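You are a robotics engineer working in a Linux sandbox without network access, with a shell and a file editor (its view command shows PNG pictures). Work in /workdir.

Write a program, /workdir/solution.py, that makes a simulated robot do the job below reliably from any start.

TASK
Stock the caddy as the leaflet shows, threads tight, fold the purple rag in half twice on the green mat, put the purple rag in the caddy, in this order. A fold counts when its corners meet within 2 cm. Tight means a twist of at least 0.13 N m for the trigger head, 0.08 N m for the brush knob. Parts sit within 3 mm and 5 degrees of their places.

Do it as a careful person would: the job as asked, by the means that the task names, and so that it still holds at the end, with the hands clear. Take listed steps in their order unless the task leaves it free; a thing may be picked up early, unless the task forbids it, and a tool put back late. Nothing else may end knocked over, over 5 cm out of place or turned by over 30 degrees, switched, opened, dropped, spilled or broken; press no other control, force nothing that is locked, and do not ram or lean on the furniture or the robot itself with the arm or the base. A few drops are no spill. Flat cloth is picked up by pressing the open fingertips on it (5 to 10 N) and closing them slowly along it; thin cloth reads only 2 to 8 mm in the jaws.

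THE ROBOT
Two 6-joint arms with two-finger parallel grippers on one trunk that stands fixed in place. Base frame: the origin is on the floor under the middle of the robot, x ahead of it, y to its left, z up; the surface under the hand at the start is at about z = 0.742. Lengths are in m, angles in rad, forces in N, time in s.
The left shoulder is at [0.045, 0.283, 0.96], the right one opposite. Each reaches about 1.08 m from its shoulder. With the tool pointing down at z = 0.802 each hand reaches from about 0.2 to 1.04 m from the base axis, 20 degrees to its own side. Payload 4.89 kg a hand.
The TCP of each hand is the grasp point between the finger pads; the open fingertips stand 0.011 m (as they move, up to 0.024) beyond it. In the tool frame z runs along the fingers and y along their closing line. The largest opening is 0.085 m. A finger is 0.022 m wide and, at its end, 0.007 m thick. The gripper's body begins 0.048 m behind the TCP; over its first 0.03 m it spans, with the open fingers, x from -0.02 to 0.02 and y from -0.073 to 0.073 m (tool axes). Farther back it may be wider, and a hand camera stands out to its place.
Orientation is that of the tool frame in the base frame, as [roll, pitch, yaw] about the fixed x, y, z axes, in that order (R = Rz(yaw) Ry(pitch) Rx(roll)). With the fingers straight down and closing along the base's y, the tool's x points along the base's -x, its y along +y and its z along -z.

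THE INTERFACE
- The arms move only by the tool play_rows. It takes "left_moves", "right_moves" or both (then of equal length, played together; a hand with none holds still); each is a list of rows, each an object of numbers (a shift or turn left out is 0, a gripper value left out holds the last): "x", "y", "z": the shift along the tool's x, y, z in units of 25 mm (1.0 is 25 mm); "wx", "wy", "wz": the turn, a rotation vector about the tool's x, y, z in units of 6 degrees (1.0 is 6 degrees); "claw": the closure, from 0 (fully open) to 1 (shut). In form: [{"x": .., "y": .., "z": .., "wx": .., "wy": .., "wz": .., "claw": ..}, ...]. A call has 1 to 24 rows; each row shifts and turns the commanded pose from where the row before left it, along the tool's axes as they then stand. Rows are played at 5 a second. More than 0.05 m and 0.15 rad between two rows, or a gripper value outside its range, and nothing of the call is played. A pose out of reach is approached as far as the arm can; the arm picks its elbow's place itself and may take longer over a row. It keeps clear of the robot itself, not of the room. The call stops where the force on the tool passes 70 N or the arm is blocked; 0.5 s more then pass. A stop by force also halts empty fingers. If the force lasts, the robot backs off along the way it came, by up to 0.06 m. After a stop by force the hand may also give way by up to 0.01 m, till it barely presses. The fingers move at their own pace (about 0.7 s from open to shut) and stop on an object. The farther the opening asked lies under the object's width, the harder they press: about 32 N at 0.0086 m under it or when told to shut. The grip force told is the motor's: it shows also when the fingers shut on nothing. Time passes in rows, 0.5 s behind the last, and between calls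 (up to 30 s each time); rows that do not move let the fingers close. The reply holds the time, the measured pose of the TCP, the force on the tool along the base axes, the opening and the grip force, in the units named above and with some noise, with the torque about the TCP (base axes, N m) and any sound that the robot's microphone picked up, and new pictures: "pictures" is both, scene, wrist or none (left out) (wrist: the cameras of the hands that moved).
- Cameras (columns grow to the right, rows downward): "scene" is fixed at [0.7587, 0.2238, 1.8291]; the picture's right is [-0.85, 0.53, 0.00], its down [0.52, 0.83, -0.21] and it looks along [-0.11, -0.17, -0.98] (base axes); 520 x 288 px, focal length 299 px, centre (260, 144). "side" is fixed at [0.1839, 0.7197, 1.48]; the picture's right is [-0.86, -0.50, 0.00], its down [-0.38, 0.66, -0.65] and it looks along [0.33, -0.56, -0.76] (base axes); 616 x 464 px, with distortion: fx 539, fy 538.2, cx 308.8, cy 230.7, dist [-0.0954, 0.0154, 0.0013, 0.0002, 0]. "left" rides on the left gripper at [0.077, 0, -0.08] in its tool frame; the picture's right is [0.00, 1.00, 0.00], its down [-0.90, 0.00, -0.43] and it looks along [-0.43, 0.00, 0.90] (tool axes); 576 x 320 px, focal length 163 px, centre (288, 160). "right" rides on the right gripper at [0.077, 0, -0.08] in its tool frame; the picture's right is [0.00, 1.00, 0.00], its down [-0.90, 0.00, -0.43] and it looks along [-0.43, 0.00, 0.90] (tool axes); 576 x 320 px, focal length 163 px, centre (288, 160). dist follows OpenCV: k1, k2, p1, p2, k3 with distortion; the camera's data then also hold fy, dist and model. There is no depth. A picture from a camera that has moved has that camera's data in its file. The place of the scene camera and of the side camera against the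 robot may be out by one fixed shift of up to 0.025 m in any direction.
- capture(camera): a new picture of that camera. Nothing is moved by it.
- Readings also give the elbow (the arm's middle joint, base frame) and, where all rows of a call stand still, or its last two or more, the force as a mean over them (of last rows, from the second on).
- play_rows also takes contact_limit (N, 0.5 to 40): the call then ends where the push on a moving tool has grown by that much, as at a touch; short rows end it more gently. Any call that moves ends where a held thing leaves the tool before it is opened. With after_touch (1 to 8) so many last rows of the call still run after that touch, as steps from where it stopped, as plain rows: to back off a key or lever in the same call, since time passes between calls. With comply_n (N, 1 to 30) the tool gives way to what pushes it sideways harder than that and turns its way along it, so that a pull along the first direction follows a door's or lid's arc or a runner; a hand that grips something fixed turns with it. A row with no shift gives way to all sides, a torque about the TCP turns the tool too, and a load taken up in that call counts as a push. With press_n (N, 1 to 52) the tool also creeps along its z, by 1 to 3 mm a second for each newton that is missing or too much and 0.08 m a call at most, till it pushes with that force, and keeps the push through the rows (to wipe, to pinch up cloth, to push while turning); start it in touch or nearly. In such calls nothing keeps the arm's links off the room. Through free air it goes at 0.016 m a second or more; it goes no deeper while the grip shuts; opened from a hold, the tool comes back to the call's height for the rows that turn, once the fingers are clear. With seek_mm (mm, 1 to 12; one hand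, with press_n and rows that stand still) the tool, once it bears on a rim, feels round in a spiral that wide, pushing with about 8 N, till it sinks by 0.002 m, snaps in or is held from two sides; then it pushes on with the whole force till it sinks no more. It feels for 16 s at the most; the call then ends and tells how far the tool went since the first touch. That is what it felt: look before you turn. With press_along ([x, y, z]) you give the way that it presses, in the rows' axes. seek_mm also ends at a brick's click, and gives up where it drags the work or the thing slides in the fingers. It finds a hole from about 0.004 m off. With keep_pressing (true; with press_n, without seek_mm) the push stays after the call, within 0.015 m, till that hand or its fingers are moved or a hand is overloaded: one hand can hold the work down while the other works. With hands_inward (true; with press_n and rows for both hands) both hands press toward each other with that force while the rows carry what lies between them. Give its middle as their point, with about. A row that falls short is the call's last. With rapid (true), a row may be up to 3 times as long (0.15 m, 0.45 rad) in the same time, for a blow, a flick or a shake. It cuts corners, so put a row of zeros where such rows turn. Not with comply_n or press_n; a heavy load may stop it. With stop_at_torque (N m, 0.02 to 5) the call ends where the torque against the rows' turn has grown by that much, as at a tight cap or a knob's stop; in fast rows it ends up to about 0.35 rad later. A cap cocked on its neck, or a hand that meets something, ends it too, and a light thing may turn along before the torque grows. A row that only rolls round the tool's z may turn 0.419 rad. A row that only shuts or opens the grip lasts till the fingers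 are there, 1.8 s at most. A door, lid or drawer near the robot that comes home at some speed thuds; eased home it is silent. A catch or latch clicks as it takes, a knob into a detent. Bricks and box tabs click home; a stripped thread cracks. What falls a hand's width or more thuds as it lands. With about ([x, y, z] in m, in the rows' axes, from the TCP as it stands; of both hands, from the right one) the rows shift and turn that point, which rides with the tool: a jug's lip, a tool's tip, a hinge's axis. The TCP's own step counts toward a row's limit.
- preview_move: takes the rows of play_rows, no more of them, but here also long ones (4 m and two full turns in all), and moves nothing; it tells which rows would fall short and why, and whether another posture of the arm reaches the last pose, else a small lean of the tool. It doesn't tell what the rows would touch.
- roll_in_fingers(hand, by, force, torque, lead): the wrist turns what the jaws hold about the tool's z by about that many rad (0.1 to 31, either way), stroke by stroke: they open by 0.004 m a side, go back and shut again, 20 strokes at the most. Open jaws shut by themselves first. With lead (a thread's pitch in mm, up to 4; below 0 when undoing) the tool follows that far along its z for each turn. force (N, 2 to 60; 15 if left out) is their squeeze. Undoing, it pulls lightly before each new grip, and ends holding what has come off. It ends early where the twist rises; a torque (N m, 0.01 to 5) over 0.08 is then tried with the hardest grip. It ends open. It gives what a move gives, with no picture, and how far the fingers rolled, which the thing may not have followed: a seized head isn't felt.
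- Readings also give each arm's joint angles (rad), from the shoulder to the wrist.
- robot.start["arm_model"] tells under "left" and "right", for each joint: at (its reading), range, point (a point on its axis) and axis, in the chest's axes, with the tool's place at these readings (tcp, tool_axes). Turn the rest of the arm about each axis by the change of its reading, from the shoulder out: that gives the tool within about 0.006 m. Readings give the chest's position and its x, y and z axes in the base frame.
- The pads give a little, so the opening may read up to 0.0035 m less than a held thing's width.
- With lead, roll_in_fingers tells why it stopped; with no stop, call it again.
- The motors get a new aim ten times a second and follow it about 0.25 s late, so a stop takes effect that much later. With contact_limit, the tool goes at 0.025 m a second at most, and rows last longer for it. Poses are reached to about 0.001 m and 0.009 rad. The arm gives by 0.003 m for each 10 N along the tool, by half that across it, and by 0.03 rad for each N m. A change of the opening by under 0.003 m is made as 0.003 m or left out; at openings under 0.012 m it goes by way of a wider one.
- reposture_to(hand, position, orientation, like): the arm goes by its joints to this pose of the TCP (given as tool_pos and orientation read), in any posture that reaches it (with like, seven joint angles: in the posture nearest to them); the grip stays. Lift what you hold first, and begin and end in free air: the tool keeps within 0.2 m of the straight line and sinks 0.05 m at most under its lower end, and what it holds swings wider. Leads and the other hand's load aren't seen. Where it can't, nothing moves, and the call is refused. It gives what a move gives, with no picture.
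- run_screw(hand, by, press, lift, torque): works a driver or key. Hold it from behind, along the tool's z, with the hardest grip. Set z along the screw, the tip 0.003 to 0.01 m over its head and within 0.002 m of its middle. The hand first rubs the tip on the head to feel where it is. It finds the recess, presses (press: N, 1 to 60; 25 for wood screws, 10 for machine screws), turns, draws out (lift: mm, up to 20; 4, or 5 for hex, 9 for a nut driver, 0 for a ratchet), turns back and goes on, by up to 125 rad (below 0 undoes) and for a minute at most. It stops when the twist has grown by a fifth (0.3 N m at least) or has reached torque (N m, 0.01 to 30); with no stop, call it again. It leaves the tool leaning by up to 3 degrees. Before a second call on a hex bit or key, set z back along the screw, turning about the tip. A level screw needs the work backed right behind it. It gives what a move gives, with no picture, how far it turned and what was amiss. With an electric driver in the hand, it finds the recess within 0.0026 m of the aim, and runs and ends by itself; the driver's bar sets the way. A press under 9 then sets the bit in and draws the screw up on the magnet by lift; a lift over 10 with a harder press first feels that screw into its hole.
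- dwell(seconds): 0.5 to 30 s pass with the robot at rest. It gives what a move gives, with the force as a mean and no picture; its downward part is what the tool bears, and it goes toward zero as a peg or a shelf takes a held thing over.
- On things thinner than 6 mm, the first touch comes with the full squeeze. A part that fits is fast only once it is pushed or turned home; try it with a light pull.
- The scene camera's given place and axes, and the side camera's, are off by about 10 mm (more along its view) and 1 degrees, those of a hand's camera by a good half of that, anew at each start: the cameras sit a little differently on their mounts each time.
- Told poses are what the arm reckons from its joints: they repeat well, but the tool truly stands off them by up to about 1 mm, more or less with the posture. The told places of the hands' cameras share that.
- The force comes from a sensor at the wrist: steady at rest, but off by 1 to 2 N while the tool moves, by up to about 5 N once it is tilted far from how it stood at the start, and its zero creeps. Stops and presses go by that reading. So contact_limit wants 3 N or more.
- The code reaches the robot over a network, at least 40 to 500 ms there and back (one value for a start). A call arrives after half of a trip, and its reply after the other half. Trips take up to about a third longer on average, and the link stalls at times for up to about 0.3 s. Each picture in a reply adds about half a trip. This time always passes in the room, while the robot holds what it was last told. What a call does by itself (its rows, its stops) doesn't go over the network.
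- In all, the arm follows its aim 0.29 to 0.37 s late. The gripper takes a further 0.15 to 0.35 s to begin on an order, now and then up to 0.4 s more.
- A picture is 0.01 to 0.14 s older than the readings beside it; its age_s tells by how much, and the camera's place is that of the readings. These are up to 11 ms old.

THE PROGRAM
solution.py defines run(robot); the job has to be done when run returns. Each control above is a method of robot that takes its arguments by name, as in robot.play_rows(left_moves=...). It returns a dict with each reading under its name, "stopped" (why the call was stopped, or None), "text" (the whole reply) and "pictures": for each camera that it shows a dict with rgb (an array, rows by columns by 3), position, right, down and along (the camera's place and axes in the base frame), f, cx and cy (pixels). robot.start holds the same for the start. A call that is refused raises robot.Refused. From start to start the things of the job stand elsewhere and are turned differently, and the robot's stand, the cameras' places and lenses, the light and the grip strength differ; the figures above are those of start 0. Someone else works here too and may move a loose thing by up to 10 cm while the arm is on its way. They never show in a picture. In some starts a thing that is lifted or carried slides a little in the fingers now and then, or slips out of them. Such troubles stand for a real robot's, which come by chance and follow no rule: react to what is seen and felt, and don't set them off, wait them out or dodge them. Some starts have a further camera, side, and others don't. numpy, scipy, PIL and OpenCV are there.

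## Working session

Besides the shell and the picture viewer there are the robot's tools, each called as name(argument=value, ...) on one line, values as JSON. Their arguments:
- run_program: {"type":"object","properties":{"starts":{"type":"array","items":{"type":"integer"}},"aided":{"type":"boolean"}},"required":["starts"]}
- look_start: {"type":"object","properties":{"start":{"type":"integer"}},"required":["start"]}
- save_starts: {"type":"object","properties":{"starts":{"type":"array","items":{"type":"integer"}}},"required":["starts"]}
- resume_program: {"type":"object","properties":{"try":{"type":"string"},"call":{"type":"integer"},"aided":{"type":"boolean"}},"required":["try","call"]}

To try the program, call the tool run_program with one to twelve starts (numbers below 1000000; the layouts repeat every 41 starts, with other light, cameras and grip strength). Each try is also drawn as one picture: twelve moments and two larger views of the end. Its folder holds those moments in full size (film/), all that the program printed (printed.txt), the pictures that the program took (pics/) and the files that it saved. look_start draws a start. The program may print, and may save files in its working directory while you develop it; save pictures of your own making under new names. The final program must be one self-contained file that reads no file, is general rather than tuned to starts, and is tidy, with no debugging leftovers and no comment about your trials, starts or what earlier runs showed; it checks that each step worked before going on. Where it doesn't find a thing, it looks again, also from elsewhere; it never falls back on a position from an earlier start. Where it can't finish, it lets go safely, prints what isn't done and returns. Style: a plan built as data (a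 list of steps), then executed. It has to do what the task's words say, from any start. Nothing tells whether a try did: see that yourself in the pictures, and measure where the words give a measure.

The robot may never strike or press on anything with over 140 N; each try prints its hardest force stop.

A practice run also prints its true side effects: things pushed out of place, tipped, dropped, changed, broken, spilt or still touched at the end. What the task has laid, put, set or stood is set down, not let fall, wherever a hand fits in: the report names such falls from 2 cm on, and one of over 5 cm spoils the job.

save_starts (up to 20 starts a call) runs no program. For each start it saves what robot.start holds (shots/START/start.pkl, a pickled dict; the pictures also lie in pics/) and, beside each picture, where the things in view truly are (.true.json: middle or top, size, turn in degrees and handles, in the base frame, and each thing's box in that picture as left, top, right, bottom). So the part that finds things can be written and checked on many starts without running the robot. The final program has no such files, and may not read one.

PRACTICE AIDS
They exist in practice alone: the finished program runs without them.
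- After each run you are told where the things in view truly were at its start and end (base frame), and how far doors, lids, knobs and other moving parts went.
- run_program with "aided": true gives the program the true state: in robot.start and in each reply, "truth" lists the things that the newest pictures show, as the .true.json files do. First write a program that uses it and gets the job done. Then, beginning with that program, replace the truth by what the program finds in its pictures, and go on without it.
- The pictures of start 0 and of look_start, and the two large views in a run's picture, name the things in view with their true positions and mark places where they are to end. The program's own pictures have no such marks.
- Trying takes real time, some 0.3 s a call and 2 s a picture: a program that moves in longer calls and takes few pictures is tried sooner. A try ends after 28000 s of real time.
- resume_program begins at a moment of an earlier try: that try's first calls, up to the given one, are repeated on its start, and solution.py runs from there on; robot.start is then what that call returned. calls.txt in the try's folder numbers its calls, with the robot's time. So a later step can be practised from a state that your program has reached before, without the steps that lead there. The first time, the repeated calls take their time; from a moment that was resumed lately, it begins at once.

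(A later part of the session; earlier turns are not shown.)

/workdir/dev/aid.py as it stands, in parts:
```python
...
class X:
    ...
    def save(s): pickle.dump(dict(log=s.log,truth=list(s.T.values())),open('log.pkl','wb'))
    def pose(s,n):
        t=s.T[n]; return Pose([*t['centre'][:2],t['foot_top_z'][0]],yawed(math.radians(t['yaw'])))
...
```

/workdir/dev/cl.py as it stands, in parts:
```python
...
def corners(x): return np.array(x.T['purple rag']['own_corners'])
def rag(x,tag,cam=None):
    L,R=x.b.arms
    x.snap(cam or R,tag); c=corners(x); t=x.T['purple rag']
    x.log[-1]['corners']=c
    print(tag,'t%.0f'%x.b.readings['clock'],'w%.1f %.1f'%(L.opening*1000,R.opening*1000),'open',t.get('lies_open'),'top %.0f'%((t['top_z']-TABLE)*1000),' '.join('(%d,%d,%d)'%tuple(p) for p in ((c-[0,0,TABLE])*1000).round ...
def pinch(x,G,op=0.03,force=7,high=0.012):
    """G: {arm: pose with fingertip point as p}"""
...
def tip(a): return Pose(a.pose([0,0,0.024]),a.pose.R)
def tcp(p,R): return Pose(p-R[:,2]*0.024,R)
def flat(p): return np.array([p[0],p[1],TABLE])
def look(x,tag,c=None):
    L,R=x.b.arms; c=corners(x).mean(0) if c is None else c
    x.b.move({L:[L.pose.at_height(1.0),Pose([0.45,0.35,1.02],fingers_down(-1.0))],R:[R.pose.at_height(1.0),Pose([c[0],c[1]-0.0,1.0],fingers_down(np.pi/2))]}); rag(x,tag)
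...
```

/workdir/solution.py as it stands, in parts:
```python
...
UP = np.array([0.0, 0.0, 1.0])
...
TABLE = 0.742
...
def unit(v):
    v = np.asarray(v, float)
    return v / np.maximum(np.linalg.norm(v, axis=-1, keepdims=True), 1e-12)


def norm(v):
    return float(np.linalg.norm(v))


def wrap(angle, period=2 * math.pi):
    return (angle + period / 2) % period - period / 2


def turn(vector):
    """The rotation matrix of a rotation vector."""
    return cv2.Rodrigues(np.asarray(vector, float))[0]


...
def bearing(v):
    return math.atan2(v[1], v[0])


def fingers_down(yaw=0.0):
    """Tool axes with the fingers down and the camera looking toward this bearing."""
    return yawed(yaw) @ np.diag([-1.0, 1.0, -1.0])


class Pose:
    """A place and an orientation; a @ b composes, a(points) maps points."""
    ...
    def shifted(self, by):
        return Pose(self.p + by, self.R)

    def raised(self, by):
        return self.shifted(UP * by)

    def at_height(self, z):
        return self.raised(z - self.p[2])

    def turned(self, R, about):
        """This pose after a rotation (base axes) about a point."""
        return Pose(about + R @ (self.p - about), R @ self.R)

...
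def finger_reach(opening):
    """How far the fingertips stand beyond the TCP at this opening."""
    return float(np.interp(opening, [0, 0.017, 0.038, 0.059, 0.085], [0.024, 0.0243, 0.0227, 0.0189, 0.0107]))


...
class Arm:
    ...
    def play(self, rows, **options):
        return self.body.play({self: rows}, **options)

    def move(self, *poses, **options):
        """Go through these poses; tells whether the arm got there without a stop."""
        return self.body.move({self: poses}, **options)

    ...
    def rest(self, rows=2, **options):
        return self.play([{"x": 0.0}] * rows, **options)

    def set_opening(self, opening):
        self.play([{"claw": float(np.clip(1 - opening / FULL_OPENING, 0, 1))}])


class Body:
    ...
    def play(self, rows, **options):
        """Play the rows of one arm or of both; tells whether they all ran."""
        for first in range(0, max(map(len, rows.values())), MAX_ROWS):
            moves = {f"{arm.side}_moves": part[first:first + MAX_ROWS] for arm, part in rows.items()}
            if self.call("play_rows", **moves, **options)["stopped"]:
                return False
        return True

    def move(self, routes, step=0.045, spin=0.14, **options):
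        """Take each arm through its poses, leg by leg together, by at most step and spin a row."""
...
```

run_program(starts=[2,43,84,125], aided=true)

```text
start 2: the program ran to its end; ended at 223 s after 89 calls; force stops 0; side effects: none; picture: runs/018_start2/film.png
truly, at the start (base frame, m): square bottle middle [0.469, -0.183, 0.806], turned -9.0 degrees; dip tube middle [0.5, 0.4, 0.814], turned -90.0 degrees; seat brush middle [0.641, -0.319, 0.765], turned 127.0 degrees; roller handle middle [0.663, 0.387, 0.826], turned -172.0 degrees; lint roll middle [0.461, -0.27, 0.78], turned 148.0 degrees; roll cover middle [0.741, -0.345, 0.78], turned 137.0 degrees; trigger head middle [0.812, 0.4, 0.756], turned 77.0 degrees; brush knob middle [0.563, -0.349, 0.755], turned 66.0 degrees; purple rag middle [0.624, -0.099, 0.758], its own corners [[0.598, -0.089, 0.744], [0.547, -0.166, 0.781], [0.577, -0.203, 0.744], [0.768, -0.041, 0.745]], 40% lying open; green mat top [0.6, -0.01, 0.742], turned 90.0 degrees; caddy top [0.555, 0.218, 0.747], turned 86.0 degrees; caddy middle [0.597, 0.215, 0.766], turned -94.0 degrees; torch middle [0.824, -0.55, 0.883], turned -90.0 degrees; red plug middle [0.634, -0.521, 0.747], turned 90.0 degrees; tank lid middle [0.585, 0.53, 0.756], turned -90.0 degrees; waste tank middle [0.71, 0.53, 0.79], turned -90.0 degrees
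truly, at the end (base frame, m): square bottle middle [0.502, 0.282, 0.811], turned 0.0 degrees; dip tube middle [0.5, 0.4, 0.814], turned -90.0 degrees; seat brush middle [0.613, 0.264, 0.77], turned 91.0 degrees; roller handle middle [0.663, 0.387, 0.826], turned -172.0 degrees; lint roll middle [0.612, 0.154, 0.785], turned 180.0 degrees; roll cover middle [0.495, 0.161, 0.785], turned -179.0 degrees; trigger head middle [0.812, 0.4, 0.756], turned 77.0 degrees; brush knob middle [0.558, 0.217, 0.76], turned 91.0 degrees; purple rag middle [0.586, 0.01, 0.754], its own corners [[0.492, 0.115, 0.744], [0.57, -0.123, 0.744], [0.526, 0.103, 0.751], [0.758, 0.003, 0.751]], 42% lying open; green mat top [0.6, -0.01, 0.742], turned 90.0 degrees; caddy top [0.555, 0.218, 0.747], turned 86.0 degrees; caddy middle [0.597, 0.215, 0.766], turned -94.0 degrees; vent cap middle [0.475, 0.555, 0.753], turned -90.0 degrees; tank lid middle [0.585, 0.53, 0.756], turned -90.0 degrees; waste tank middle [0.71, 0.53, 0.79], turned -90.0 degrees; chair kit leaflet middle [0.95, 0.071, 0.873], turned -94.0 degrees
True
   pinch left z 27.7 w 6.0 [1.3 0.4 7.3]
   pinch right z 26.7 w 0.0 [0.2 1.  7.3]
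hang 0.147 t121 w2.9 0.0 open 0.16 top 319 (441,93,48) (568,-111,2) (398,58,73) (460,34,306) | l(14,0,29) 
laid t133 w33.6 34.1 open 0.4 top 37 (488,116,2) (572,-109,4) (525,107,8) (755,9,7) |  
   pinch left z 27.1 w 7.9 [-1.6  0.5  7.3]
   pinch right z 29.3 w 5.3 [0.6 0.6 6.8]
fold1 t166 w16.1 15.6 open 0.42 top 37 (492,115,2) (570,-123,2) (526,103,9) (758,3,9) |  
   FOLD1 0.032 0.0 0.03 0.016 [(np.float64(-238.0), np.float64(-163.0)), (np.float64(-214.0), np.float64(85.0))]
   pinch right z 103.6 w 0.0 [-0.1  0.5 -0.3]
pinched2 t175 w16.1 0.0 open 0.42 top 37 (492,115,2) (570,-123,2) (526,103,9) (758,3,9) |  
over2 t177 w16.1 0.0 open 0.42 top 37 (492,115,2) (570,-123,2) (526,103,9) (758,3,9) |  
fold2 t184 w16.1 30.0 open 0.42 top 37 (492,115,2) (570,-123,2) (526,103,9) (758,3,9) |  
   FOLD2 0.05 0.6 0.04 0.03 0.07 [(np.float64(-212.0), np.float64(-112.0)), (np.float64(-246.0), np.float64(112.0)), (np.float64(-16.0), np.float64(8.0)), (np.float64(16.0), np.float64(-8.0))]
   pinch right z 29.9 w 0.0 [ 0.6  0.4 -0.1]
pinched4 t196 w16.1 0.0 open 0.42 top 37 (492,115,2) (570,-123,2) (526,103,9) (758,3,9) |  
side t205 w16.1 0.0 open 0.42 top 37 (492,115,2) (570,-123,2) (526,103,9) (758,3,9) |  
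over4 t215 w16.1 0.0 open 0.42 top 37 (492,115,2) (570,-123,2) (526,103,9) (758,3,9) |  
carried t222 w16.1 50.4 open 0.42 top 37 (492,115,2) (570,-123,2) (526,103,9) (758,3,9) |

start 43: the program ran to its end; ended at 230 s after 89 calls; force stops 0; side effects: none; picture: runs/018_start43/film.png
truly, at the start (base frame, m): square bottle middle [0.469, -0.183, 0.806], turned -9.0 degrees; dip tube middle [0.5, 0.4, 0.814], turned -90.0 degrees; seat brush middle [0.641, -0.319, 0.765], turned 127.0 degrees; roller handle middle [0.663, 0.387, 0.826], turned -172.0 degrees; lint roll middle [0.461, -0.27, 0.78], turned 148.0 degrees; roll cover middle [0.741, -0.345, 0.78], turned 137.0 degrees; trigger head middle [0.812, 0.4, 0.756], turned 77.0 degrees; brush knob middle [0.563, -0.349, 0.755], turned 66.0 degrees; purple rag middle [0.624, -0.099, 0.758], its own corners [[0.598, -0.089, 0.744], [0.547, -0.166, 0.781], [0.577, -0.203, 0.744], [0.768, -0.041, 0.745]], 40% lying open; green mat top [0.6, -0.01, 0.742], turned 90.0 degrees; caddy top [0.555, 0.218, 0.747], turned 86.0 degrees; torch middle [0.824, -0.55, 0.883], turned -90.0 degrees; caddy middle [0.597, 0.215, 0.766], turned -94.0 degrees; red plug middle [0.634, -0.521, 0.747], turned 90.0 degrees; red plug middle [0.634, -0.567, 0.747], turned 90.0 degrees; radio middle [0.824, -0.64, 0.89], turned -90.0 degrees
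truly, at the end (base frame, m): square bottle middle [0.503, 0.282, 0.811], turned 0.0 degrees; dip tube middle [0.5, 0.4, 0.814], turned -90.0 degrees; seat brush middle [0.609, 0.264, 0.77], turned 90.0 degrees; roller handle middle [0.663, 0.387, 0.826], turned -172.0 degrees; lint roll middle [0.613, 0.154, 0.785], turned -180.0 degrees; roll cover middle [0.7, -0.386, 0.765], turned 138.0 degrees; trigger head middle [0.812, 0.4, 0.756], turned 77.0 degrees; brush knob middle [0.557, 0.218, 0.76], turned 90.0 degrees; purple rag middle [0.524, -0.213, 0.758], its own corners [[0.459, -0.209, 0.744], [0.471, -0.125, 0.763], [0.483, -0.112, 0.75], [0.484, -0.118, 0.746]], 27% lying open; green mat top [0.6, -0.01, 0.742], turned 90.0 degrees; caddy top [0.555, 0.218, 0.747], turned 86.0 degrees; vent cap middle [0.475, 0.555, 0.753], turned -90.0 degrees; caddy middle [0.597, 0.215, 0.766], turned -94.0 degrees; tank lid middle [0.585, 0.53, 0.756], turned -90.0 degrees; waste tank middle [0.71, 0.53, 0.79], turned -90.0 degrees; float middle [0.59, 0.615, 0.751], turned -90.0 degrees
True
   pinch left z 26.7 w 2.4 [ 0.6 -1.   6.7]
   pinch right z 26.9 w 2.4 [-1.9 -1.   7.7]
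hang 0.126 t119 w2.4 2.1 open 0.11 top 322 (491,-19,45) (431,-277,63) (470,-264,297) (460,10,315) | l(11,0,19) r(6,-10,37) 
laid t131 w34.5 33.9 open 1.0 top 10 (465,2,2) (471,-276,2) (764,-260,2) (755,9,6) |  
   pinch left z 26.7 w 2.4 [-0.7  1.5  6.1]
   pinch right z 27.3 w 3.3 [-1.7  0.   8.1]
fold1 t162 w15.6 16.5 open 0.51 top 15 (470,4,2) (476,-274,2) (475,-274,10) (469,0,12) |  
   FOLD1 0.032 0.6 0.03 0.016 [(np.float64(1.0), np.float64(4.0)), (np.float64(1.0), np.float64(-0.0))]
   pinch right z 29.3 w 6.9 [-1.2  2.8  7.2]
pinched2 t174 w15.6 6.9 open 0.48 top 25 (469,-9,2) (493,-284,2) (489,-281,6) (467,-13,12) | r(34,-28,27) r(38,-25,23) 
over2 t180 w15.6 5.7 open 0.25 top 59 (469,-11,2) (500,-79,33) (479,-63,36) (467,-15,9) | r(19,-35,31) r(40,-23,19) 
fold2 t188 w15.6 24.9 open 0.26 top 32 (469,-11,2) (467,-20,20) (467,-9,19) (466,-15,6) |  
   FOLD2 0.04 0.6 0.035 0.025 0.05 [(np.float64(-7.0), np.float64(-1.0)), (np.float64(4.0), np.float64(-0.0)), (np.float64(-2.0), np.float64(-2.0)), (np.float64(2.0), np.float64(2.0))]
   pinch right z 33.7 w 8.7 [ 0.4 -3.9  8.1]
pinched4 t202 w15.6 8.7 open 0.24 top 53 (478,17,3) (469,-41,52) (468,-38,12) (471,-40,14) | r(14,-1,-18) r(15,3,22) r(12,1,20) 
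side t211 w15.6 8.4 open 0.15 top 219 (464,-27,2) (470,-99,219) (468,-99,178) (471,-100,181) | r(12,2,-19) r(14,2,22) r(11,1,19) 
over4 t221 w15.6 8.4 open 0.23 top 72 (459,-208,2) (471,-168,72) (469,-167,31) (472,-168,34) | r(12,2,-19) r(14,3,22) r(11,2,19) 
carried t230 w15.6 49.5 open 0.27 top 38 (459,-209,2) (471,-125,21) (483,-112,8) (484,-118,4) |

start 84: the program ran to its end; ended at 239 s after 89 calls; force stops 0; side effects: none; picture: runs/018_start84/film.png
truly, at the start (base frame, m): square bottle middle [0.469, -0.183, 0.806], turned -9.0 degrees; dip tube middle [0.5, 0.4, 0.814], turned -90.0 degrees; seat brush middle [0.641, -0.319, 0.765], turned 127.0 degrees; roller handle middle [0.663, 0.386, 0.826], turned -172.0 degrees; lint roll middle [0.461, -0.27, 0.78], turned 148.0 degrees; roll cover middle [0.741, -0.346, 0.78], turned 137.0 degrees; trigger head middle [0.812, 0.4, 0.756], turned 77.0 degrees; brush knob middle [0.563, -0.35, 0.755], turned 66.0 degrees; purple rag middle [0.624, -0.099, 0.758], its own corners [[0.598, -0.089, 0.744], [0.547, -0.166, 0.781], [0.577, -0.203, 0.744], [0.768, -0.041, 0.745]], 40% lying open; green mat top [0.6, -0.01, 0.742], turned 90.0 degrees; caddy top [0.555, 0.218, 0.747], turned 86.0 degrees; caddy middle [0.597, 0.215, 0.766], turned -94.0 degrees; red plug middle [0.634, -0.521, 0.747], turned 90.0 degrees; red lead middle [0.519, -0.544, 0.743]; red plug middle [0.634, -0.567, 0.747], turned 90.0 degrees; tank lid middle [0.585, 0.53, 0.756], turned -90.0 degrees
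truly, at the end (base frame, m): square bottle middle [0.501, 0.282, 0.811], turned 0.0 degrees; dip tube middle [0.5, 0.4, 0.814], turned -90.0 degrees; seat brush middle [0.611, 0.264, 0.77], turned 91.0 degrees; roller handle middle [0.663, 0.386, 0.826], turned -172.0 degrees; lint roll middle [0.612, 0.155, 0.785], turned -180.0 degrees; roll cover middle [0.494, 0.162, 0.785], turned -180.0 degrees; trigger head middle [0.812, 0.4, 0.756], turned 77.0 degrees; brush knob middle [0.557, 0.217, 0.76], turned 91.0 degrees; purple rag middle [0.536, -0.18, 0.754], its own corners [[0.488, -0.1, 0.744], [0.475, -0.109, 0.765], [0.486, -0.093, 0.75], [0.479, -0.103, 0.747]], 26% lying open; green mat top [0.6, -0.01, 0.742], turned 90.0 degrees; caddy top [0.555, 0.218, 0.747], turned 86.0 degrees; vent cap middle [0.475, 0.555, 0.753], turned -90.0 degrees; caddy middle [0.597, 0.215, 0.766], turned -94.0 degrees; tank lid middle [0.585, 0.53, 0.756], turned -90.0 degrees; waste tank middle [0.71, 0.53, 0.79], turned -90.0 degrees; float middle [0.59, 0.615, 0.751], turned -90.0 degrees
True
   pinch left z 27.5 w 7.9 [0.5 0.3 7.1]
   pinch right z 26.1 w 5.9 [-0.4  2.2  7.4]
hang 0.125 t127 w3.2 3.2 open 0.08 top 322 (484,-6,42) (434,-265,46) (462,-260,307) (463,15,305) | l(17,4,29) r(1,-2,26) 
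laid t138 w34.0 34.0 open 1.0 top 8 (466,8,6) (467,-270,2) (763,-258,2) (758,13,2) |  
   pinch left z 26.6 w 5.9 [-2.1  0.   8. ]
   pinch right z 25.9 w 3.6 [-3.2  0.   7.1]
fold1 t171 w29.5 29.5 open 0.52 top 16 (475,10,4) (474,-267,2) (477,-267,9) (473,7,16) |  
   FOLD1 0.032 0.6 0.03 0.03 [(np.float64(2.0), np.float64(3.0)), (np.float64(-3.0), np.float64(0.0))]
   pinch right z 28.3 w 10.4 [-0.2  0.6  6. ]
pinched2 t183 w29.5 10.4 open 0.48 top 24 (470,-5,5) (483,-260,4) (483,-262,12) (465,-14,15) | r(28,-14,24) r(28,-16,16) 
over2 t189 w29.5 9.5 open 0.26 top 42 (470,-5,6) (473,-59,26) (473,-52,36) (463,-15,11) | r(32,44,11) r(29,-12,25) r(29,-12,13) r(39,33,12) 
fold2 t197 w29.5 40.3 open 0.27 top 37 (470,-4,4) (464,-13,20) (469,4,14) (463,-13,9) |  
   FOLD2 0.05 0.6 0.04 0.04 0.035 [(np.float64(-4.0), np.float64(-3.0)), (np.float64(12.0), np.float64(3.0)), (np.float64(-4.0), np.float64(-4.0)), (np.float64(4.0), np.float64(4.0))]
   pinch right z 32.4 w 14.8 [ 2.2 -3.4 10.1]
pinched4 t211 w29.5 14.8 open 0.21 top 55 (471,-17,2) (479,-44,55) (474,-11,9) (472,-16,14) | r(38,12,30) r(29,-16,-23) r(35,18,23) r(37,13,18) 
side t221 w29.5 12.4 open 0.13 top 221 (472,-81,160) (478,-104,221) (474,-71,174) (471,-75,180) | r(36,8,38) r(29,-15,-23) r(34,18,24) r(37,14,18) 
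over4 t231 w29.5 12.4 open 0.2 top 76 (472,-151,16) (478,-173,76) (475,-141,29) (472,-145,35) | r(36,8,37) r(30,-14,-23) r(33,18,24) r(36,14,18) 
carried t238 w29.5 59.6 open 0.26 top 32 (488,-100,2) (475,-109,23) (486,-93,8) (479,-103,5) |

start 125: the program ran to its end; ended at 219 s after 89 calls; force stops 0; side effects: none; picture: runs/018_start125/film.png
truly, at the start (base frame, m): square bottle middle [0.469, -0.183, 0.806], turned -9.0 degrees; dip tube middle [0.5, 0.4, 0.814], turned -90.0 degrees; seat brush middle [0.641, -0.319, 0.765], turned 127.0 degrees; roller handle middle [0.663, 0.386, 0.826], turned -172.0 degrees; lint roll middle [0.461, -0.27, 0.78], turned 148.0 degrees; roll cover middle [0.741, -0.346, 0.78], turned 137.0 degrees; trigger head middle [0.812, 0.4, 0.756], turned 77.0 degrees; brush knob middle [0.563, -0.35, 0.755], turned 66.0 degrees; purple rag middle [0.624, -0.099, 0.758], its own corners [[0.598, -0.089, 0.744], [0.547, -0.166, 0.781], [0.577, -0.203, 0.744], [0.768, -0.041, 0.745]], 40% lying open; green mat top [0.6, -0.01, 0.742], turned 90.0 degrees; caddy top [0.555, 0.218, 0.747], turned 86.0 degrees; caddy middle [0.597, 0.215, 0.766], turned -94.0 degrees; torch middle [0.824, -0.55, 0.883], turned -90.0 degrees; red plug middle [0.634, -0.521, 0.747], turned 90.0 degrees; red lead middle [0.519, -0.544, 0.743]
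truly, at the end (base frame, m): square bottle middle [0.501, 0.282, 0.811], turned 0.0 degrees; dip tube middle [0.5, 0.4, 0.814], turned -90.0 degrees; seat brush middle [0.608, 0.264, 0.77], turned 91.0 degrees; roller handle middle [0.663, 0.386, 0.826], turned -172.0 degrees; lint roll middle [0.611, 0.154, 0.785], turned -180.0 degrees; roll cover middle [0.491, 0.163, 0.785], turned 180.0 degrees; trigger head middle [0.812, 0.4, 0.756], turned 77.0 degrees; brush knob middle [0.556, 0.218, 0.76], turned 90.0 degrees; purple rag middle [0.513, -0.204, 0.752], its own corners [[0.419, -0.179, 0.744], [0.491, -0.106, 0.751], [0.477, -0.098, 0.746], [0.469, -0.119, 0.744]], 32% lying open; green mat top [0.6, -0.01, 0.742], turned 90.0 degrees; caddy top [0.555, 0.218, 0.747], turned 86.0 degrees; vent cap middle [0.475, 0.555, 0.753], turned -90.0 degrees; caddy middle [0.597, 0.215, 0.766], turned -94.0 degrees; tank lid middle [0.585, 0.53, 0.756], turned -90.0 degrees; waste tank middle [0.71, 0.53, 0.79], turned -90.0 degrees; float middle [0.59, 0.615, 0.751], turned -90.0 degrees
True
   pinch left z 27.5 w 3.6 [ 1.5 -2.   7.3]
   pinch right z 26.5 w 3.2 [ 0.6 -0.9  6.9]
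hang 0.121 t117 w3.2 2.8 open 0.12 top 322 (488,-22,42) (407,-265,66) (468,-260,300) (460,11,306) | l(17,0,28) r(6,-8,34) 
laid t128 w34.0 33.6 open 0.99 top 16 (466,7,2) (470,-272,2) (755,-262,3) (757,9,2) |  
   pinch left z 26.9 w 3.6 [-1.  -0.9  6.8]
   pinch right z 26.7 w 4.1 [-1.5  1.6  6.6]
fold1 t157 w19.6 19.6 open 0.52 top 17 (477,11,2) (473,-266,2) (459,-263,2) (465,8,12) |  
   FOLD1 0.032 0.9 0.03 0.02 [(np.float64(12.0), np.float64(3.0)), (np.float64(14.0), np.float64(-3.0))]
   pinch right z 29.2 w 9.9 [1.  2.7 6.6]
pinched2 t168 w19.6 9.9 open 0.47 top 30 (477,-12,2) (492,-269,6) (475,-279,20) (464,-16,12) | r(36,-30,23) 
over2 t174 w19.6 9.9 open 0.24 top 57 (477,-14,2) (486,-74,41) (464,-65,44) (463,-18,9) | r(42,-26,20) 
fold2 t182 w19.6 30.0 open 0.27 top 33 (477,-14,2) (477,-11,17) (463,0,14) (463,-17,8) |  
   FOLD2 0.06 0.9 0.045 0.03 0.06 [(np.float64(5.0), np.float64(7.0)), (np.float64(15.0), np.float64(-7.0)), (np.float64(-2.0), np.float64(-7.0)), (np.float64(2.0), np.float64(7.0))]
   pinch right z 33.4 w 8.4 [ 2.2 -1.9  8.8]
pinched4 t193 w19.6 8.4 open 0.24 top 46 (481,-1,2) (490,-26,46) (482,-6,38) (475,-13,26) | r(29,22,31) r(20,-3,-13) r(28,17,-5) r(35,10,8) 
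side t202 w19.6 6.4 open 0.17 top 211 (438,18,2) (488,-85,211) (478,-67,199) (474,-72,191) | r(20,-2,-12) r(30,16,0) r(34,11,8) 
over4 t212 w19.6 6.4 open 0.27 top 66 (419,-179,2) (489,-155,66) (479,-137,53) (475,-142,44) | r(20,-2,-12) r(30,16,1) r(34,11,10) 
carried t219 w19.6 40.5 open 0.32 top 32 (419,-179,2) (491,-106,9) (477,-98,4) (469,-119,2) |
```

```bash
cd /workdir; python3 tools/cv.py 4 '018*' tags=fold1,fold2,side,carried
```

```text
(no output)
```

View /workdir/view/a.png

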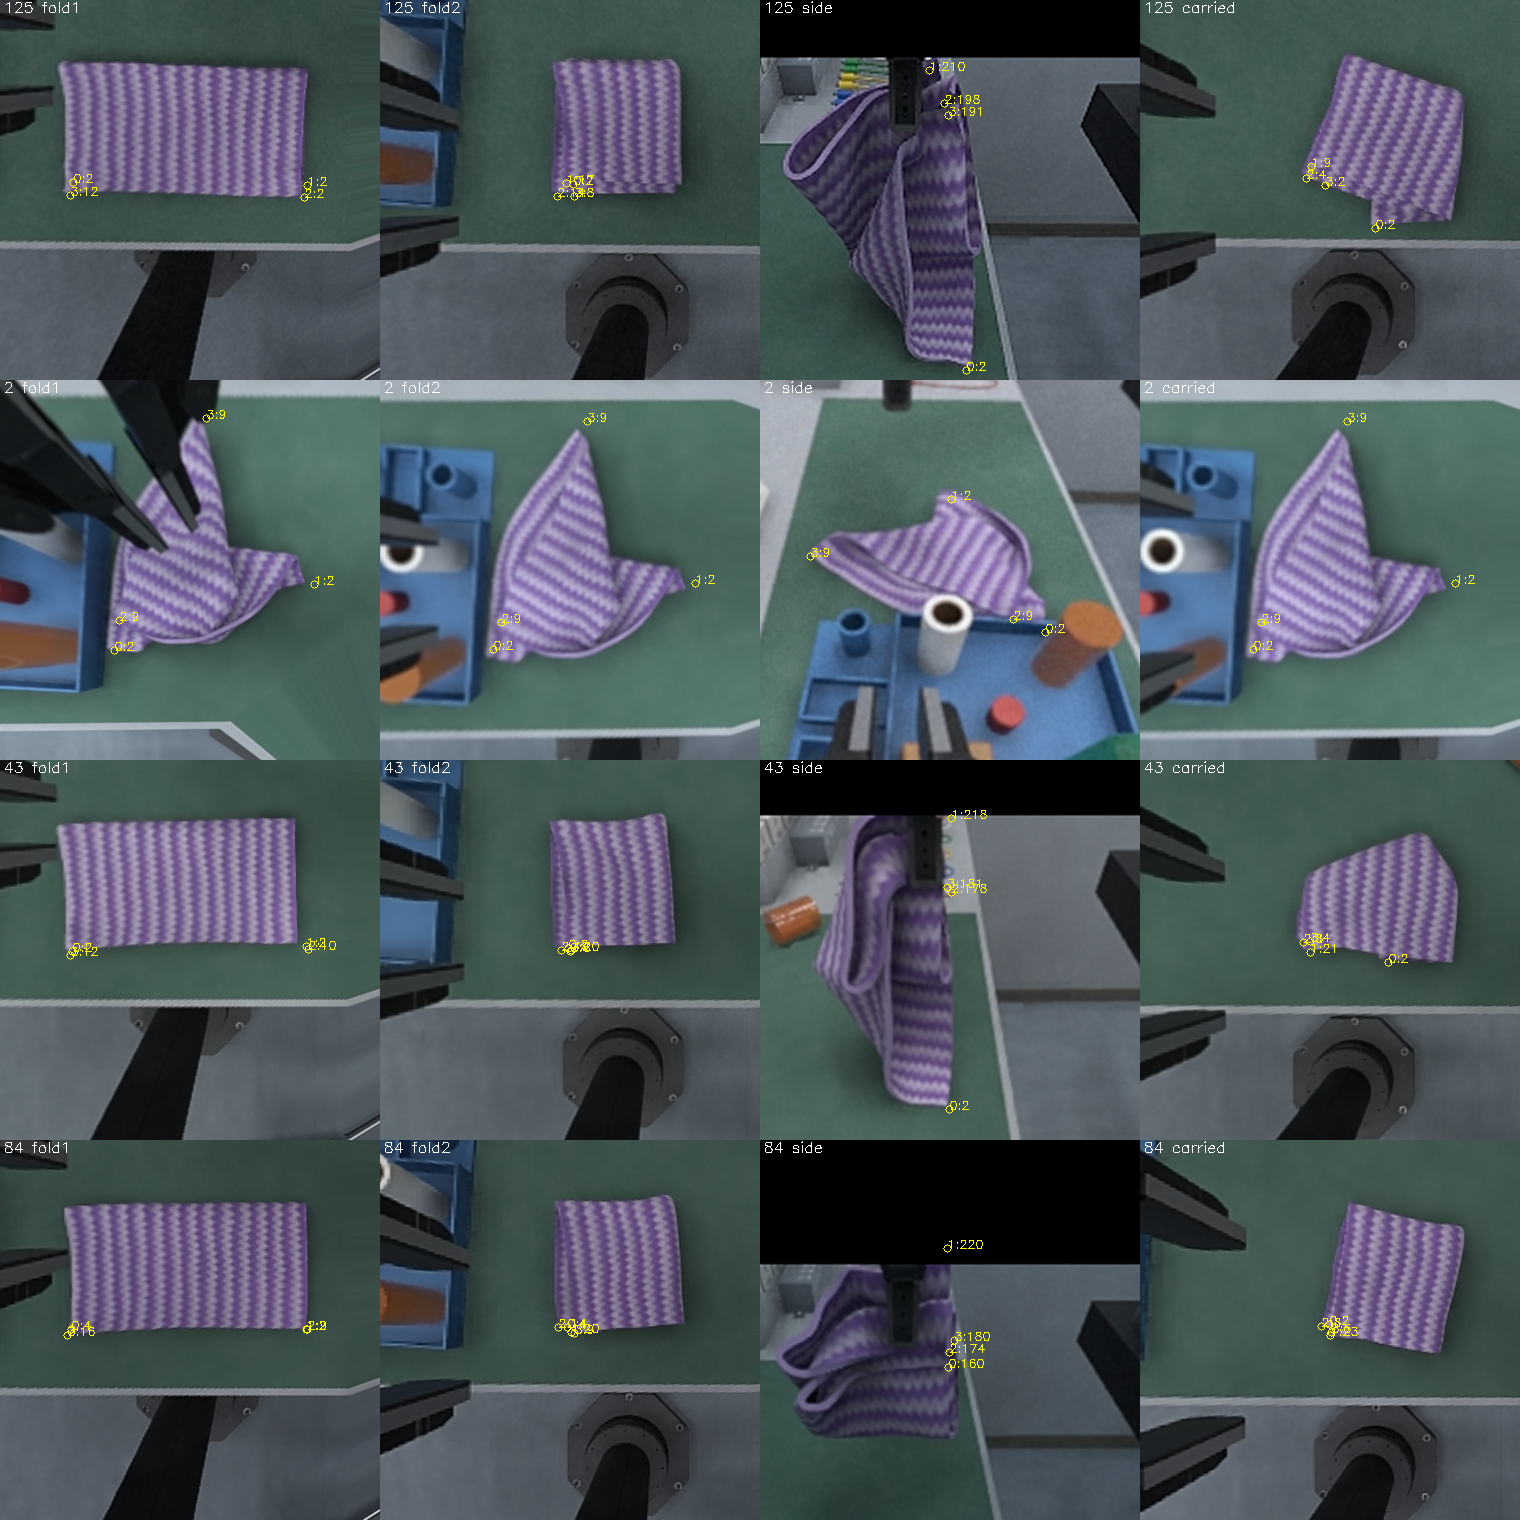

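```bash
cd /workdir
tail -32 runs/018_start43/calls.txt | cut -c1-110
cat >> dev/cl.py <<'E'
def midcarry(x,op,yaw,off,to,force=9,rel=0.08):
    b=x.b; L,R=b.arms; t=x.T['purple rag']; c=corners(x); m=flat(t['centre']); d=unit((c.mean(0)-m)*[1,1,0])
    q=np.array(t['corners']); a=wrap(bearing(q[1]-q[0]),np.pi/2)
    pinch(x,{R:Pose(m+d*off,fingers_down(a+yaw))},op,high=0.035,force=force); rag(x,'pinchedM')
    s=R.pose; R.move(s.raised(0.14),step=0.02); R.rest(3)
    H=R.pose; L.move(Pose(H.p+[0,0.26,0.02],turn([-0.9,0,0])@fingers_down(np.pi/2))); rag(x,'side',L); L.move(Pose([0.45,0.35,1.02],fingers_down(-1.0)))
    R.move(s.raised(0.14).shifted(to),s.raised(0.03).shifted(to),step=0.02); R.move(s.raised(-0.005).shifted(to),step=0.004,contact_limit=3); rag(x,'overM')
    c0=1-R.opening/0.085; c1=1-rel/0.085
    R.play([{'claw':c0+(c1-c0)*(i+1)/6} for i in range(6)]+[{'x':0}]*2,press_n=2); R.move(R.pose.raised(0.06),step=0.015); look(x,'carried')
    c=corners(x); print('   SPREAD',np.linalg.norm((c[:,None]-c)[...,:2],axis=-1).max().round(3),np.linalg.norm(c[:,None]-c,axis=-1).max().round(3))
E
cat > dev/c4.py <<'E'
def run(robot):
    x=X(robot); b=x.b; L,R=b.arms
    try:
        rag(x,'fold2')
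        midcarry(x,0.08,0,0.015,np.array([0.05,-0.05,0]))
        midcarry(x,0.08,np.pi/2,0.015,np.array([0,-0.05,0]))
        midcarry(x,0.08,np.pi/4,0.015,np.array([0,0.05,0]))
        midcarry(x,0.06,0,0.02,np.array([0,-0.05,0]),rel=0.06)
    finally: x.save()
E
cat src/[0-4]* dev/armmodel.py dev/aid.py dev/cl.py dev/c4.py > solution.py
```

```text
58 155.2 s play_rows
59 156.8 s play_rows
60 158.5 s play_rows
61 162.1 s play_rows
62 162.4 s capture
63 163.9 s play_rows
64 168.2 s play_rows
65 170.1 s play_rows
66 174.3 s play_rows
67 174.6 s capture
68 180.5 s play_rows
69 180.7 s capture
70 182.4 s play_rows
71 184.1 s play_rows
72 188.1 s play_rows
73 188.3 s capture
74 190.1 s play_rows
75 194.1 s play_rows
76 196.3 s play_rows
77 201.7 s play_rows
78 201.9 s capture
79 204.9 s play_rows
80 206.3 s play_rows
81 211.2 s play_rows
82 211.4 s capture
83 216.3 s play_rows
84 221.4 s play_rows
85 221.6 s capture
86 223.9 s play_rows
87 225.6 s play_rows
88 229.6 s play_rows
89 229.8 s capture
```

resume_program(try="018_start43", call=73, aided=true)

```text
start 43: the program ran to its end; ended at 351 s after 69 calls; force stops 0; side effects: none; picture: runs/019_start43/film.png
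truly, at the start (base frame, m): square bottle middle [0.469, -0.183, 0.806], turned -9.0 degrees; dip tube middle [0.5, 0.4, 0.814], turned -90.0 degrees; seat brush middle [0.641, -0.319, 0.765], turned 127.0 degrees; roller handle middle [0.663, 0.387, 0.826], turned -172.0 degrees; lint roll middle [0.461, -0.27, 0.78], turned 148.0 degrees; roll cover middle [0.741, -0.345, 0.78], turned 137.0 degrees; trigger head middle [0.812, 0.4, 0.756], turned 77.0 degrees; brush knob middle [0.563, -0.349, 0.755], turned 66.0 degrees; purple rag middle [0.624, -0.099, 0.758], its own corners [[0.598, -0.089, 0.744], [0.547, -0.166, 0.781], [0.577, -0.203, 0.744], [0.768, -0.041, 0.745]], 40% lying open; green mat top [0.6, -0.01, 0.742], turned 90.0 degrees; caddy top [0.555, 0.218, 0.747], turned 86.0 degrees; torch middle [0.824, -0.55, 0.883], turned -90.0 degrees; caddy middle [0.597, 0.215, 0.766], turned -94.0 degrees; red plug middle [0.634, -0.521, 0.747], turned 90.0 degrees; red plug middle [0.634, -0.567, 0.747], turned 90.0 degrees; radio middle [0.824, -0.64, 0.89], turned -90.0 degrees
truly, at the end (base frame, m): square bottle middle [0.503, 0.282, 0.811], turned 0.0 degrees; dip tube middle [0.5, 0.4, 0.814], turned -90.0 degrees; seat brush middle [0.609, 0.264, 0.77], turned 90.0 degrees; roller handle middle [0.663, 0.387, 0.826], turned -172.0 degrees; lint roll middle [0.613, 0.154, 0.785], turned -180.0 degrees; roll cover middle [0.7, -0.386, 0.765], turned 138.0 degrees; trigger head middle [0.812, 0.4, 0.756], turned 77.0 degrees; brush knob middle [0.557, 0.218, 0.76], turned 90.0 degrees; purple rag middle [0.575, -0.155, 0.763], its own corners [[0.552, -0.128, 0.744], [0.51, -0.113, 0.777], [0.521, -0.101, 0.746], [0.529, -0.11, 0.744]],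 19% lying open; green mat top [0.6, -0.01, 0.742], turned 90.0 degrees; caddy top [0.555, 0.218, 0.747], turned 86.0 degrees; vent cap middle [0.475, 0.555, 0.753], turned -90.0 degrees; caddy middle [0.597, 0.215, 0.766], turned -94.0 degrees; tank lid middle [0.585, 0.53, 0.756], turned -90.0 degrees; waste tank middle [0.71, 0.53, 0.79], turned -90.0 degrees; float middle [0.59, 0.615, 0.751], turned -90.0 degrees
True
fold2 t188 w15.6 24.9 open 0.26 top 32 (469,-11,2) (467,-20,20) (467,-9,19) (466,-15,6) |  
   pinch right z 35.7 w 12.9 [-2.3 -1.4 10.3]
pinchedM t201 w15.6 12.9 open 0.19 top 47 (473,-20,2) (474,-34,14) (474,-25,10) (469,-30,6) |  
side t210 w15.6 12.3 open 0.13 top 180 (472,-71,96) (473,-35,141) (469,-43,121) (468,-48,115) |  
overM t220 w15.6 12.3 open 0.15 top 61 (520,-112,2) (523,-87,19) (519,-91,3) (516,-96,2) |  
carried t229 w15.6 80.1 open 0.17 top 57 (520,-111,2) (519,-78,24) (518,-82,2) (516,-90,2) |  
   SPREAD 0.033 0.04
   pinch right z 40.6 w 18.9 [1.  0.2 9.6]
pinchedM t240 w15.6 18.9 open 0.14 top 49 (543,-111,1) (545,-68,10) (543,-55,5) (538,-63,2) | r(-2,31,39) 
side t250 w15.6 18.0 open 0.13 top 185 (558,-112,109) (548,-69,140) (546,-56,135) (546,-66,119) |  
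overM t260 w15.6 18.0 open 0.14 top 59 (550,-160,2) (550,-117,14) (548,-104,9) (542,-112,2) | r(-3,24,47) 
carried t267 w15.6 80.4 open 0.2 top 48 (535,-154,2) (533,-117,9) (538,-102,2) (532,-108,2) |  
   SPREAD 0.052 0.052
   pinch right z 38.0 w 18.3 [ 3.  -1.   9.3]
pinchedM t280 w15.6 18.3 open 0.14 top 54 (535,-169,2) (556,-147,8) (557,-132,6) (550,-136,3) | r(40,15,35) r(10,19,30) r(0,30,32) r(8,31,35) 
side t289 w15.6 18.0 open 0.12 top 190 (540,-174,125) (558,-150,138) (562,-138,126) (557,-146,118) | r(10,15,35) r(-1,22,47) r(8,19,55) 
overM t299 w15.6 18.0 open 0.13 top 62 (540,-123,2) (558,-100,11) (559,-87,4) (553,-91,2) | r(38,9,43) r(10,16,35) r(1,25,42) r(8,26,44) 
carried t308 w15.6 80.4 open 0.18 top 51 (537,-124,2) (528,-68,12) (542,-54,4) (537,-59,2) |  
   SPREAD 0.07 0.07
   pinch right z 39.2 w 16.8 [-1.1  0.5  8.9]
pinchedM t321 w15.6 16.8 open 0.15 top 48 (539,-118,1) (517,-65,25) (531,-59,6) (534,-58,2) | r(10,-27,38) r(46,18,14) r(35,27,33) r(32,29,37) 
side t330 w15.6 15.9 open 0.12 top 181 (552,-87,95) (516,-65,160) (531,-61,133) (535,-60,127) | r(47,16,15) r(34,25,42) 
overM t341 w15.6 15.9 open 0.14 top 56 (552,-128,2) (516,-114,31) (531,-109,7) (535,-109,2) | r(8,14,42) r(47,17,13) r(34,26,37) r(30,27,42) 
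carried t350 w15.6 60.9 open 0.19 top 48 (552,-128,2) (510,-113,35) (521,-101,4) (529,-110,2) |  
   SPREAD 0.045 0.055
```

```bash
cd /workdir; python3 tools/cv.py 4 '019*' tags=side,carried
```

```text
(no output)
```

View /workdir/view/a.png

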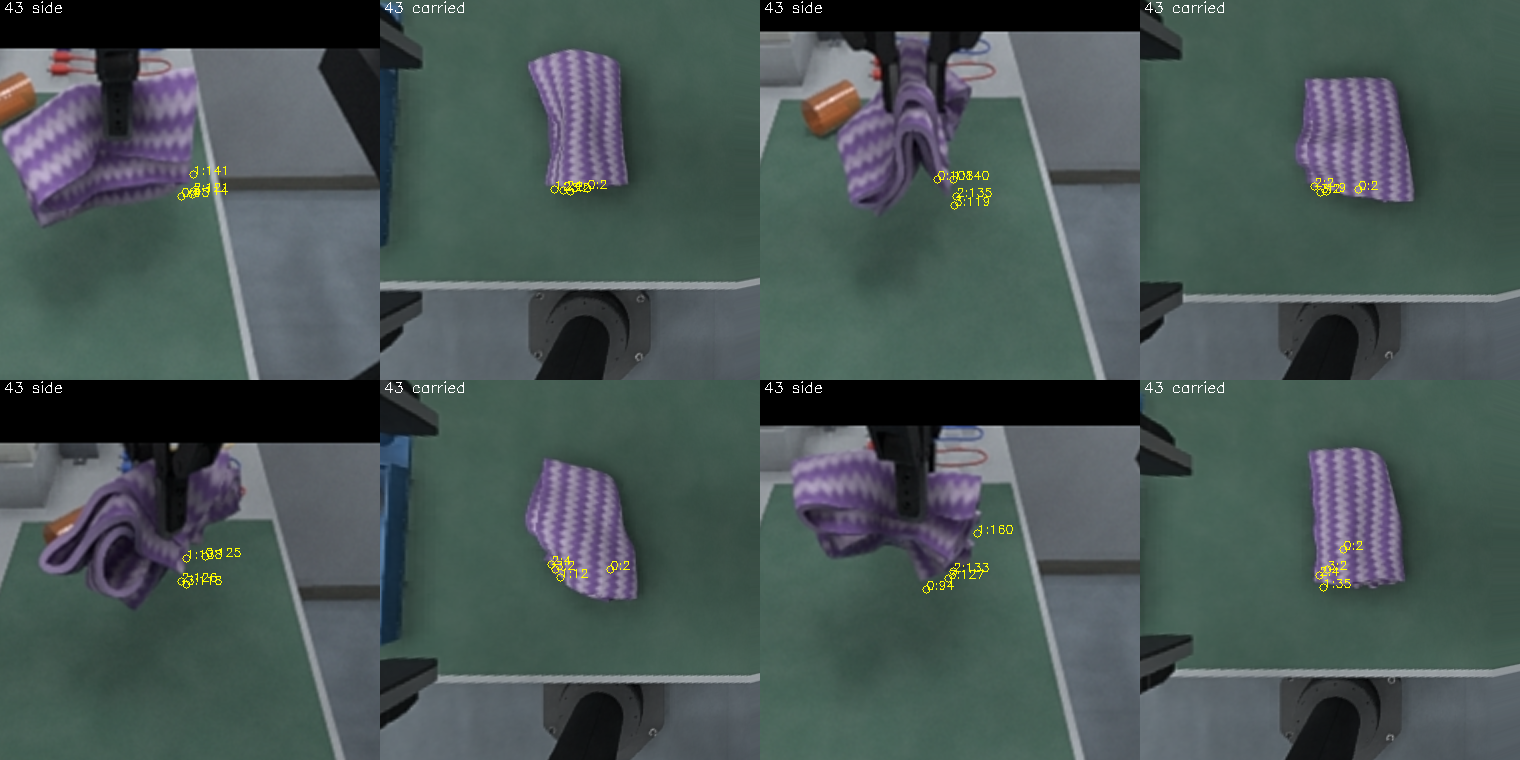

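```bash
cd /workdir; cat >> dev/cl.py <<'E'
def scoop(x,p,n,op,tilt,force,out=0.004,rel=0.05,tilt2=None,lean=0.0):
    """p: edge point; n: inward"""
    b=x.b; L,R=b.arms; e=np.cross(UP,n); c0=1-op/0.085
    R0=turn(-e*tilt)@fingers_down(bearing(e) if e[0]>-0.3 else bearing(-e))
    side=-R0[:,1]*np.sign(R0[:,1]@n)
    P=Pose(flat(p)-n*out-side*op/2-R0[:,2]*finger_reach(op)+UP*0.025,R0)
    R.set_opening(op); R.move(P.at_height(0.92),P); R.move(P.raised(-0.03),step=0.004,contact_limit=5)
    z0=R.pose.p[2]
    rows=R.rows([R.pose]*2+[R.pose.turned(turn(-e*((tilt2 or tilt)-tilt)*(i+1)/8),R.pose([0,0,.022])) for i in range(8)])+[{},{}]
    for r,c in zip(rows,[c0]*2+[c0+(0.9-c0)*(i+1)/8 for i in range(8)]+[1.0]*2): r['claw']=c
    R.play(rows,press_n=force,press_along=(-R.pose.R[2]).tolist()); print('   z0 %.1f z %.1f'%((z0-TABLE)*1000,(R.pose.p[2]-TABLE)*1000),R.force); rag(x,'scooped')
    s=tip(R); R.move(tcp(s.p+n*0.03+UP*0.1,s.R),tcp(s.p+n*0.06+UP*0.19,s.R),step=0.02); R.rest(2)
    H=R.pose; L.move(Pose(H.p+[0,0.28,-0.02],turn([-1.0,0,0])@fingers_down(np.pi/2))); rag(x,'side',L); L.move(Pose([0.45,0.35,1.02],fingers_down(-1.0)))
    q=flat(s.p)+[0.05,-0.05,0]; R1=turn(-e*lean)@s.R
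    R.move(tcp(q+n*0.11+UP*0.19,s.R),tcp(q+n*0.11+UP*0.125,s.R),tcp(q+n*0.07+UP*0.09,s.R),tcp(q+UP*0.016,R1),step=0.02); rag(x,'over4')
    R.set_opening(rel); R.move(R.pose.shifted(-R.pose.axis*0.06),step=0.015); look(x,'carried')
    c=corners(x); print('   SPREAD',np.linalg.norm((c[:,None]-c)[...,:2],axis=-1).max().round(3),np.linalg.norm(c[:,None]-c,axis=-1).max().round(3))
E
cat > dev/c5.py <<'E'
def run(robot):
    x=X(robot); b=x.b; L,R=b.arms; K=int(re.findall(r'(\d+)_start',os.getcwd())[-1])-20; print('variant',K)
    try:
        rag(x,'fold2'); c=corners(x); C=np.array([c[:,0].min(),c[:,1].max(),TABLE]); X_,Y=np.eye(3)[:2]
        if K==0: scoop(x,C+X_*0.03,-Y,0.06,0.21,12)
        if K==1: scoop(x,C,unit(X_-Y),0.06,0.21,12,out=0.0)
        if K==2: scoop(x,C+X_*0.05,-Y,0.06,0.15,14,tilt2=0.5,lean=0.2)
        if K==3: scoop(x,C+X_*0.06-Y*0.146,Y,0.06,0.2,10,lean=0.4)
    finally: x.save()
E
cat src/[0-4]* dev/armmodel.py dev/aid.py dev/cl.py dev/c5.py > solution.py
```

```text
(no output)
```

resume_program(try="018_start43", call=73, aided=true)

```text
start 43: the program ran to its end; ended at 229 s after 17 calls; force stops 0; side effects: none; picture: runs/020_start43/film.png
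truly, at the start (base frame, m): square bottle middle [0.469, -0.183, 0.806], turned -9.0 degrees; dip tube middle [0.5, 0.4, 0.814], turned -90.0 degrees; seat brush middle [0.641, -0.319, 0.765], turned 127.0 degrees; roller handle middle [0.663, 0.387, 0.826], turned -172.0 degrees; lint roll middle [0.461, -0.27, 0.78], turned 148.0 degrees; roll cover middle [0.741, -0.345, 0.78], turned 137.0 degrees; trigger head middle [0.812, 0.4, 0.756], turned 77.0 degrees; brush knob middle [0.563, -0.349, 0.755], turned 66.0 degrees; purple rag middle [0.624, -0.099, 0.758], its own corners [[0.598, -0.089, 0.744], [0.547, -0.166, 0.781], [0.577, -0.203, 0.744], [0.768, -0.041, 0.745]], 40% lying open; green mat top [0.6, -0.01, 0.742], turned 90.0 degrees; caddy top [0.555, 0.218, 0.747], turned 86.0 degrees; torch middle [0.824, -0.55, 0.883], turned -90.0 degrees; caddy middle [0.597, 0.215, 0.766], turned -94.0 degrees; red plug middle [0.634, -0.521, 0.747], turned 90.0 degrees; red plug middle [0.634, -0.567, 0.747], turned 90.0 degrees; radio middle [0.824, -0.64, 0.89], turned -90.0 degrees
truly, at the end (base frame, m): square bottle middle [0.503, 0.282, 0.811], turned 0.0 degrees; dip tube middle [0.5, 0.4, 0.814], turned -90.0 degrees; seat brush middle [0.609, 0.264, 0.77], turned 90.0 degrees; roller handle middle [0.663, 0.387, 0.826], turned -172.0 degrees; lint roll middle [0.613, 0.154, 0.785], turned -180.0 degrees; roll cover middle [0.7, -0.386, 0.765], turned 138.0 degrees; trigger head middle [0.812, 0.4, 0.756], turned 77.0 degrees; brush knob middle [0.557, 0.218, 0.76], turned 90.0 degrees; purple rag middle [0.584, -0.118, 0.754], its own corners [[0.526, -0.043, 0.744], [0.525, -0.05, 0.764], [0.53, -0.038, 0.752], [0.526, -0.044, 0.748]],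 25% lying open; green mat top [0.6, -0.01, 0.742], turned 90.0 degrees; caddy top [0.555, 0.218, 0.747], turned 86.0 degrees; vent cap middle [0.475, 0.555, 0.753], turned -90.0 degrees; caddy middle [0.597, 0.215, 0.766], turned -94.0 degrees; tank lid middle [0.585, 0.53, 0.756], turned -90.0 degrees; waste tank middle [0.71, 0.53, 0.79], turned -90.0 degrees; float middle [0.59, 0.615, 0.751], turned -90.0 degrees
True
variant 0
fold2 t188 w15.6 24.9 open 0.26 top 32 (469,-11,2) (467,-20,20) (467,-9,19) (466,-15,6) |  
   z0 25.9 z 30.2 [ 1.5 -3.8 12.6]
scooped t202 w15.6 11.1 open 0.22 top 47 (478,-28,2) (474,-31,47) (470,-25,22) (471,-27,15) | r(20,9,27) r(24,-3,-17) r(28,8,7) r(27,8,14) 
side t211 w15.6 11.1 open 0.13 top 231 (478,-88,186) (474,-91,231) (470,-86,206) (471,-88,199) | r(19,9,27) r(23,-3,-17) r(27,7,7) r(26,7,14) 
over4 t221 w15.6 10.8 open 0.21 top 56 (529,-79,12) (524,-81,56) (521,-77,31) (522,-79,24) | r(19,9,26) r(24,-3,-17) r(27,7,7) r(26,6,14) 
carried t229 w15.6 50.1 open 0.25 top 34 (526,-43,2) (525,-50,22) (530,-38,10) (526,-44,6) |  
   SPREAD 0.013 0.021
```

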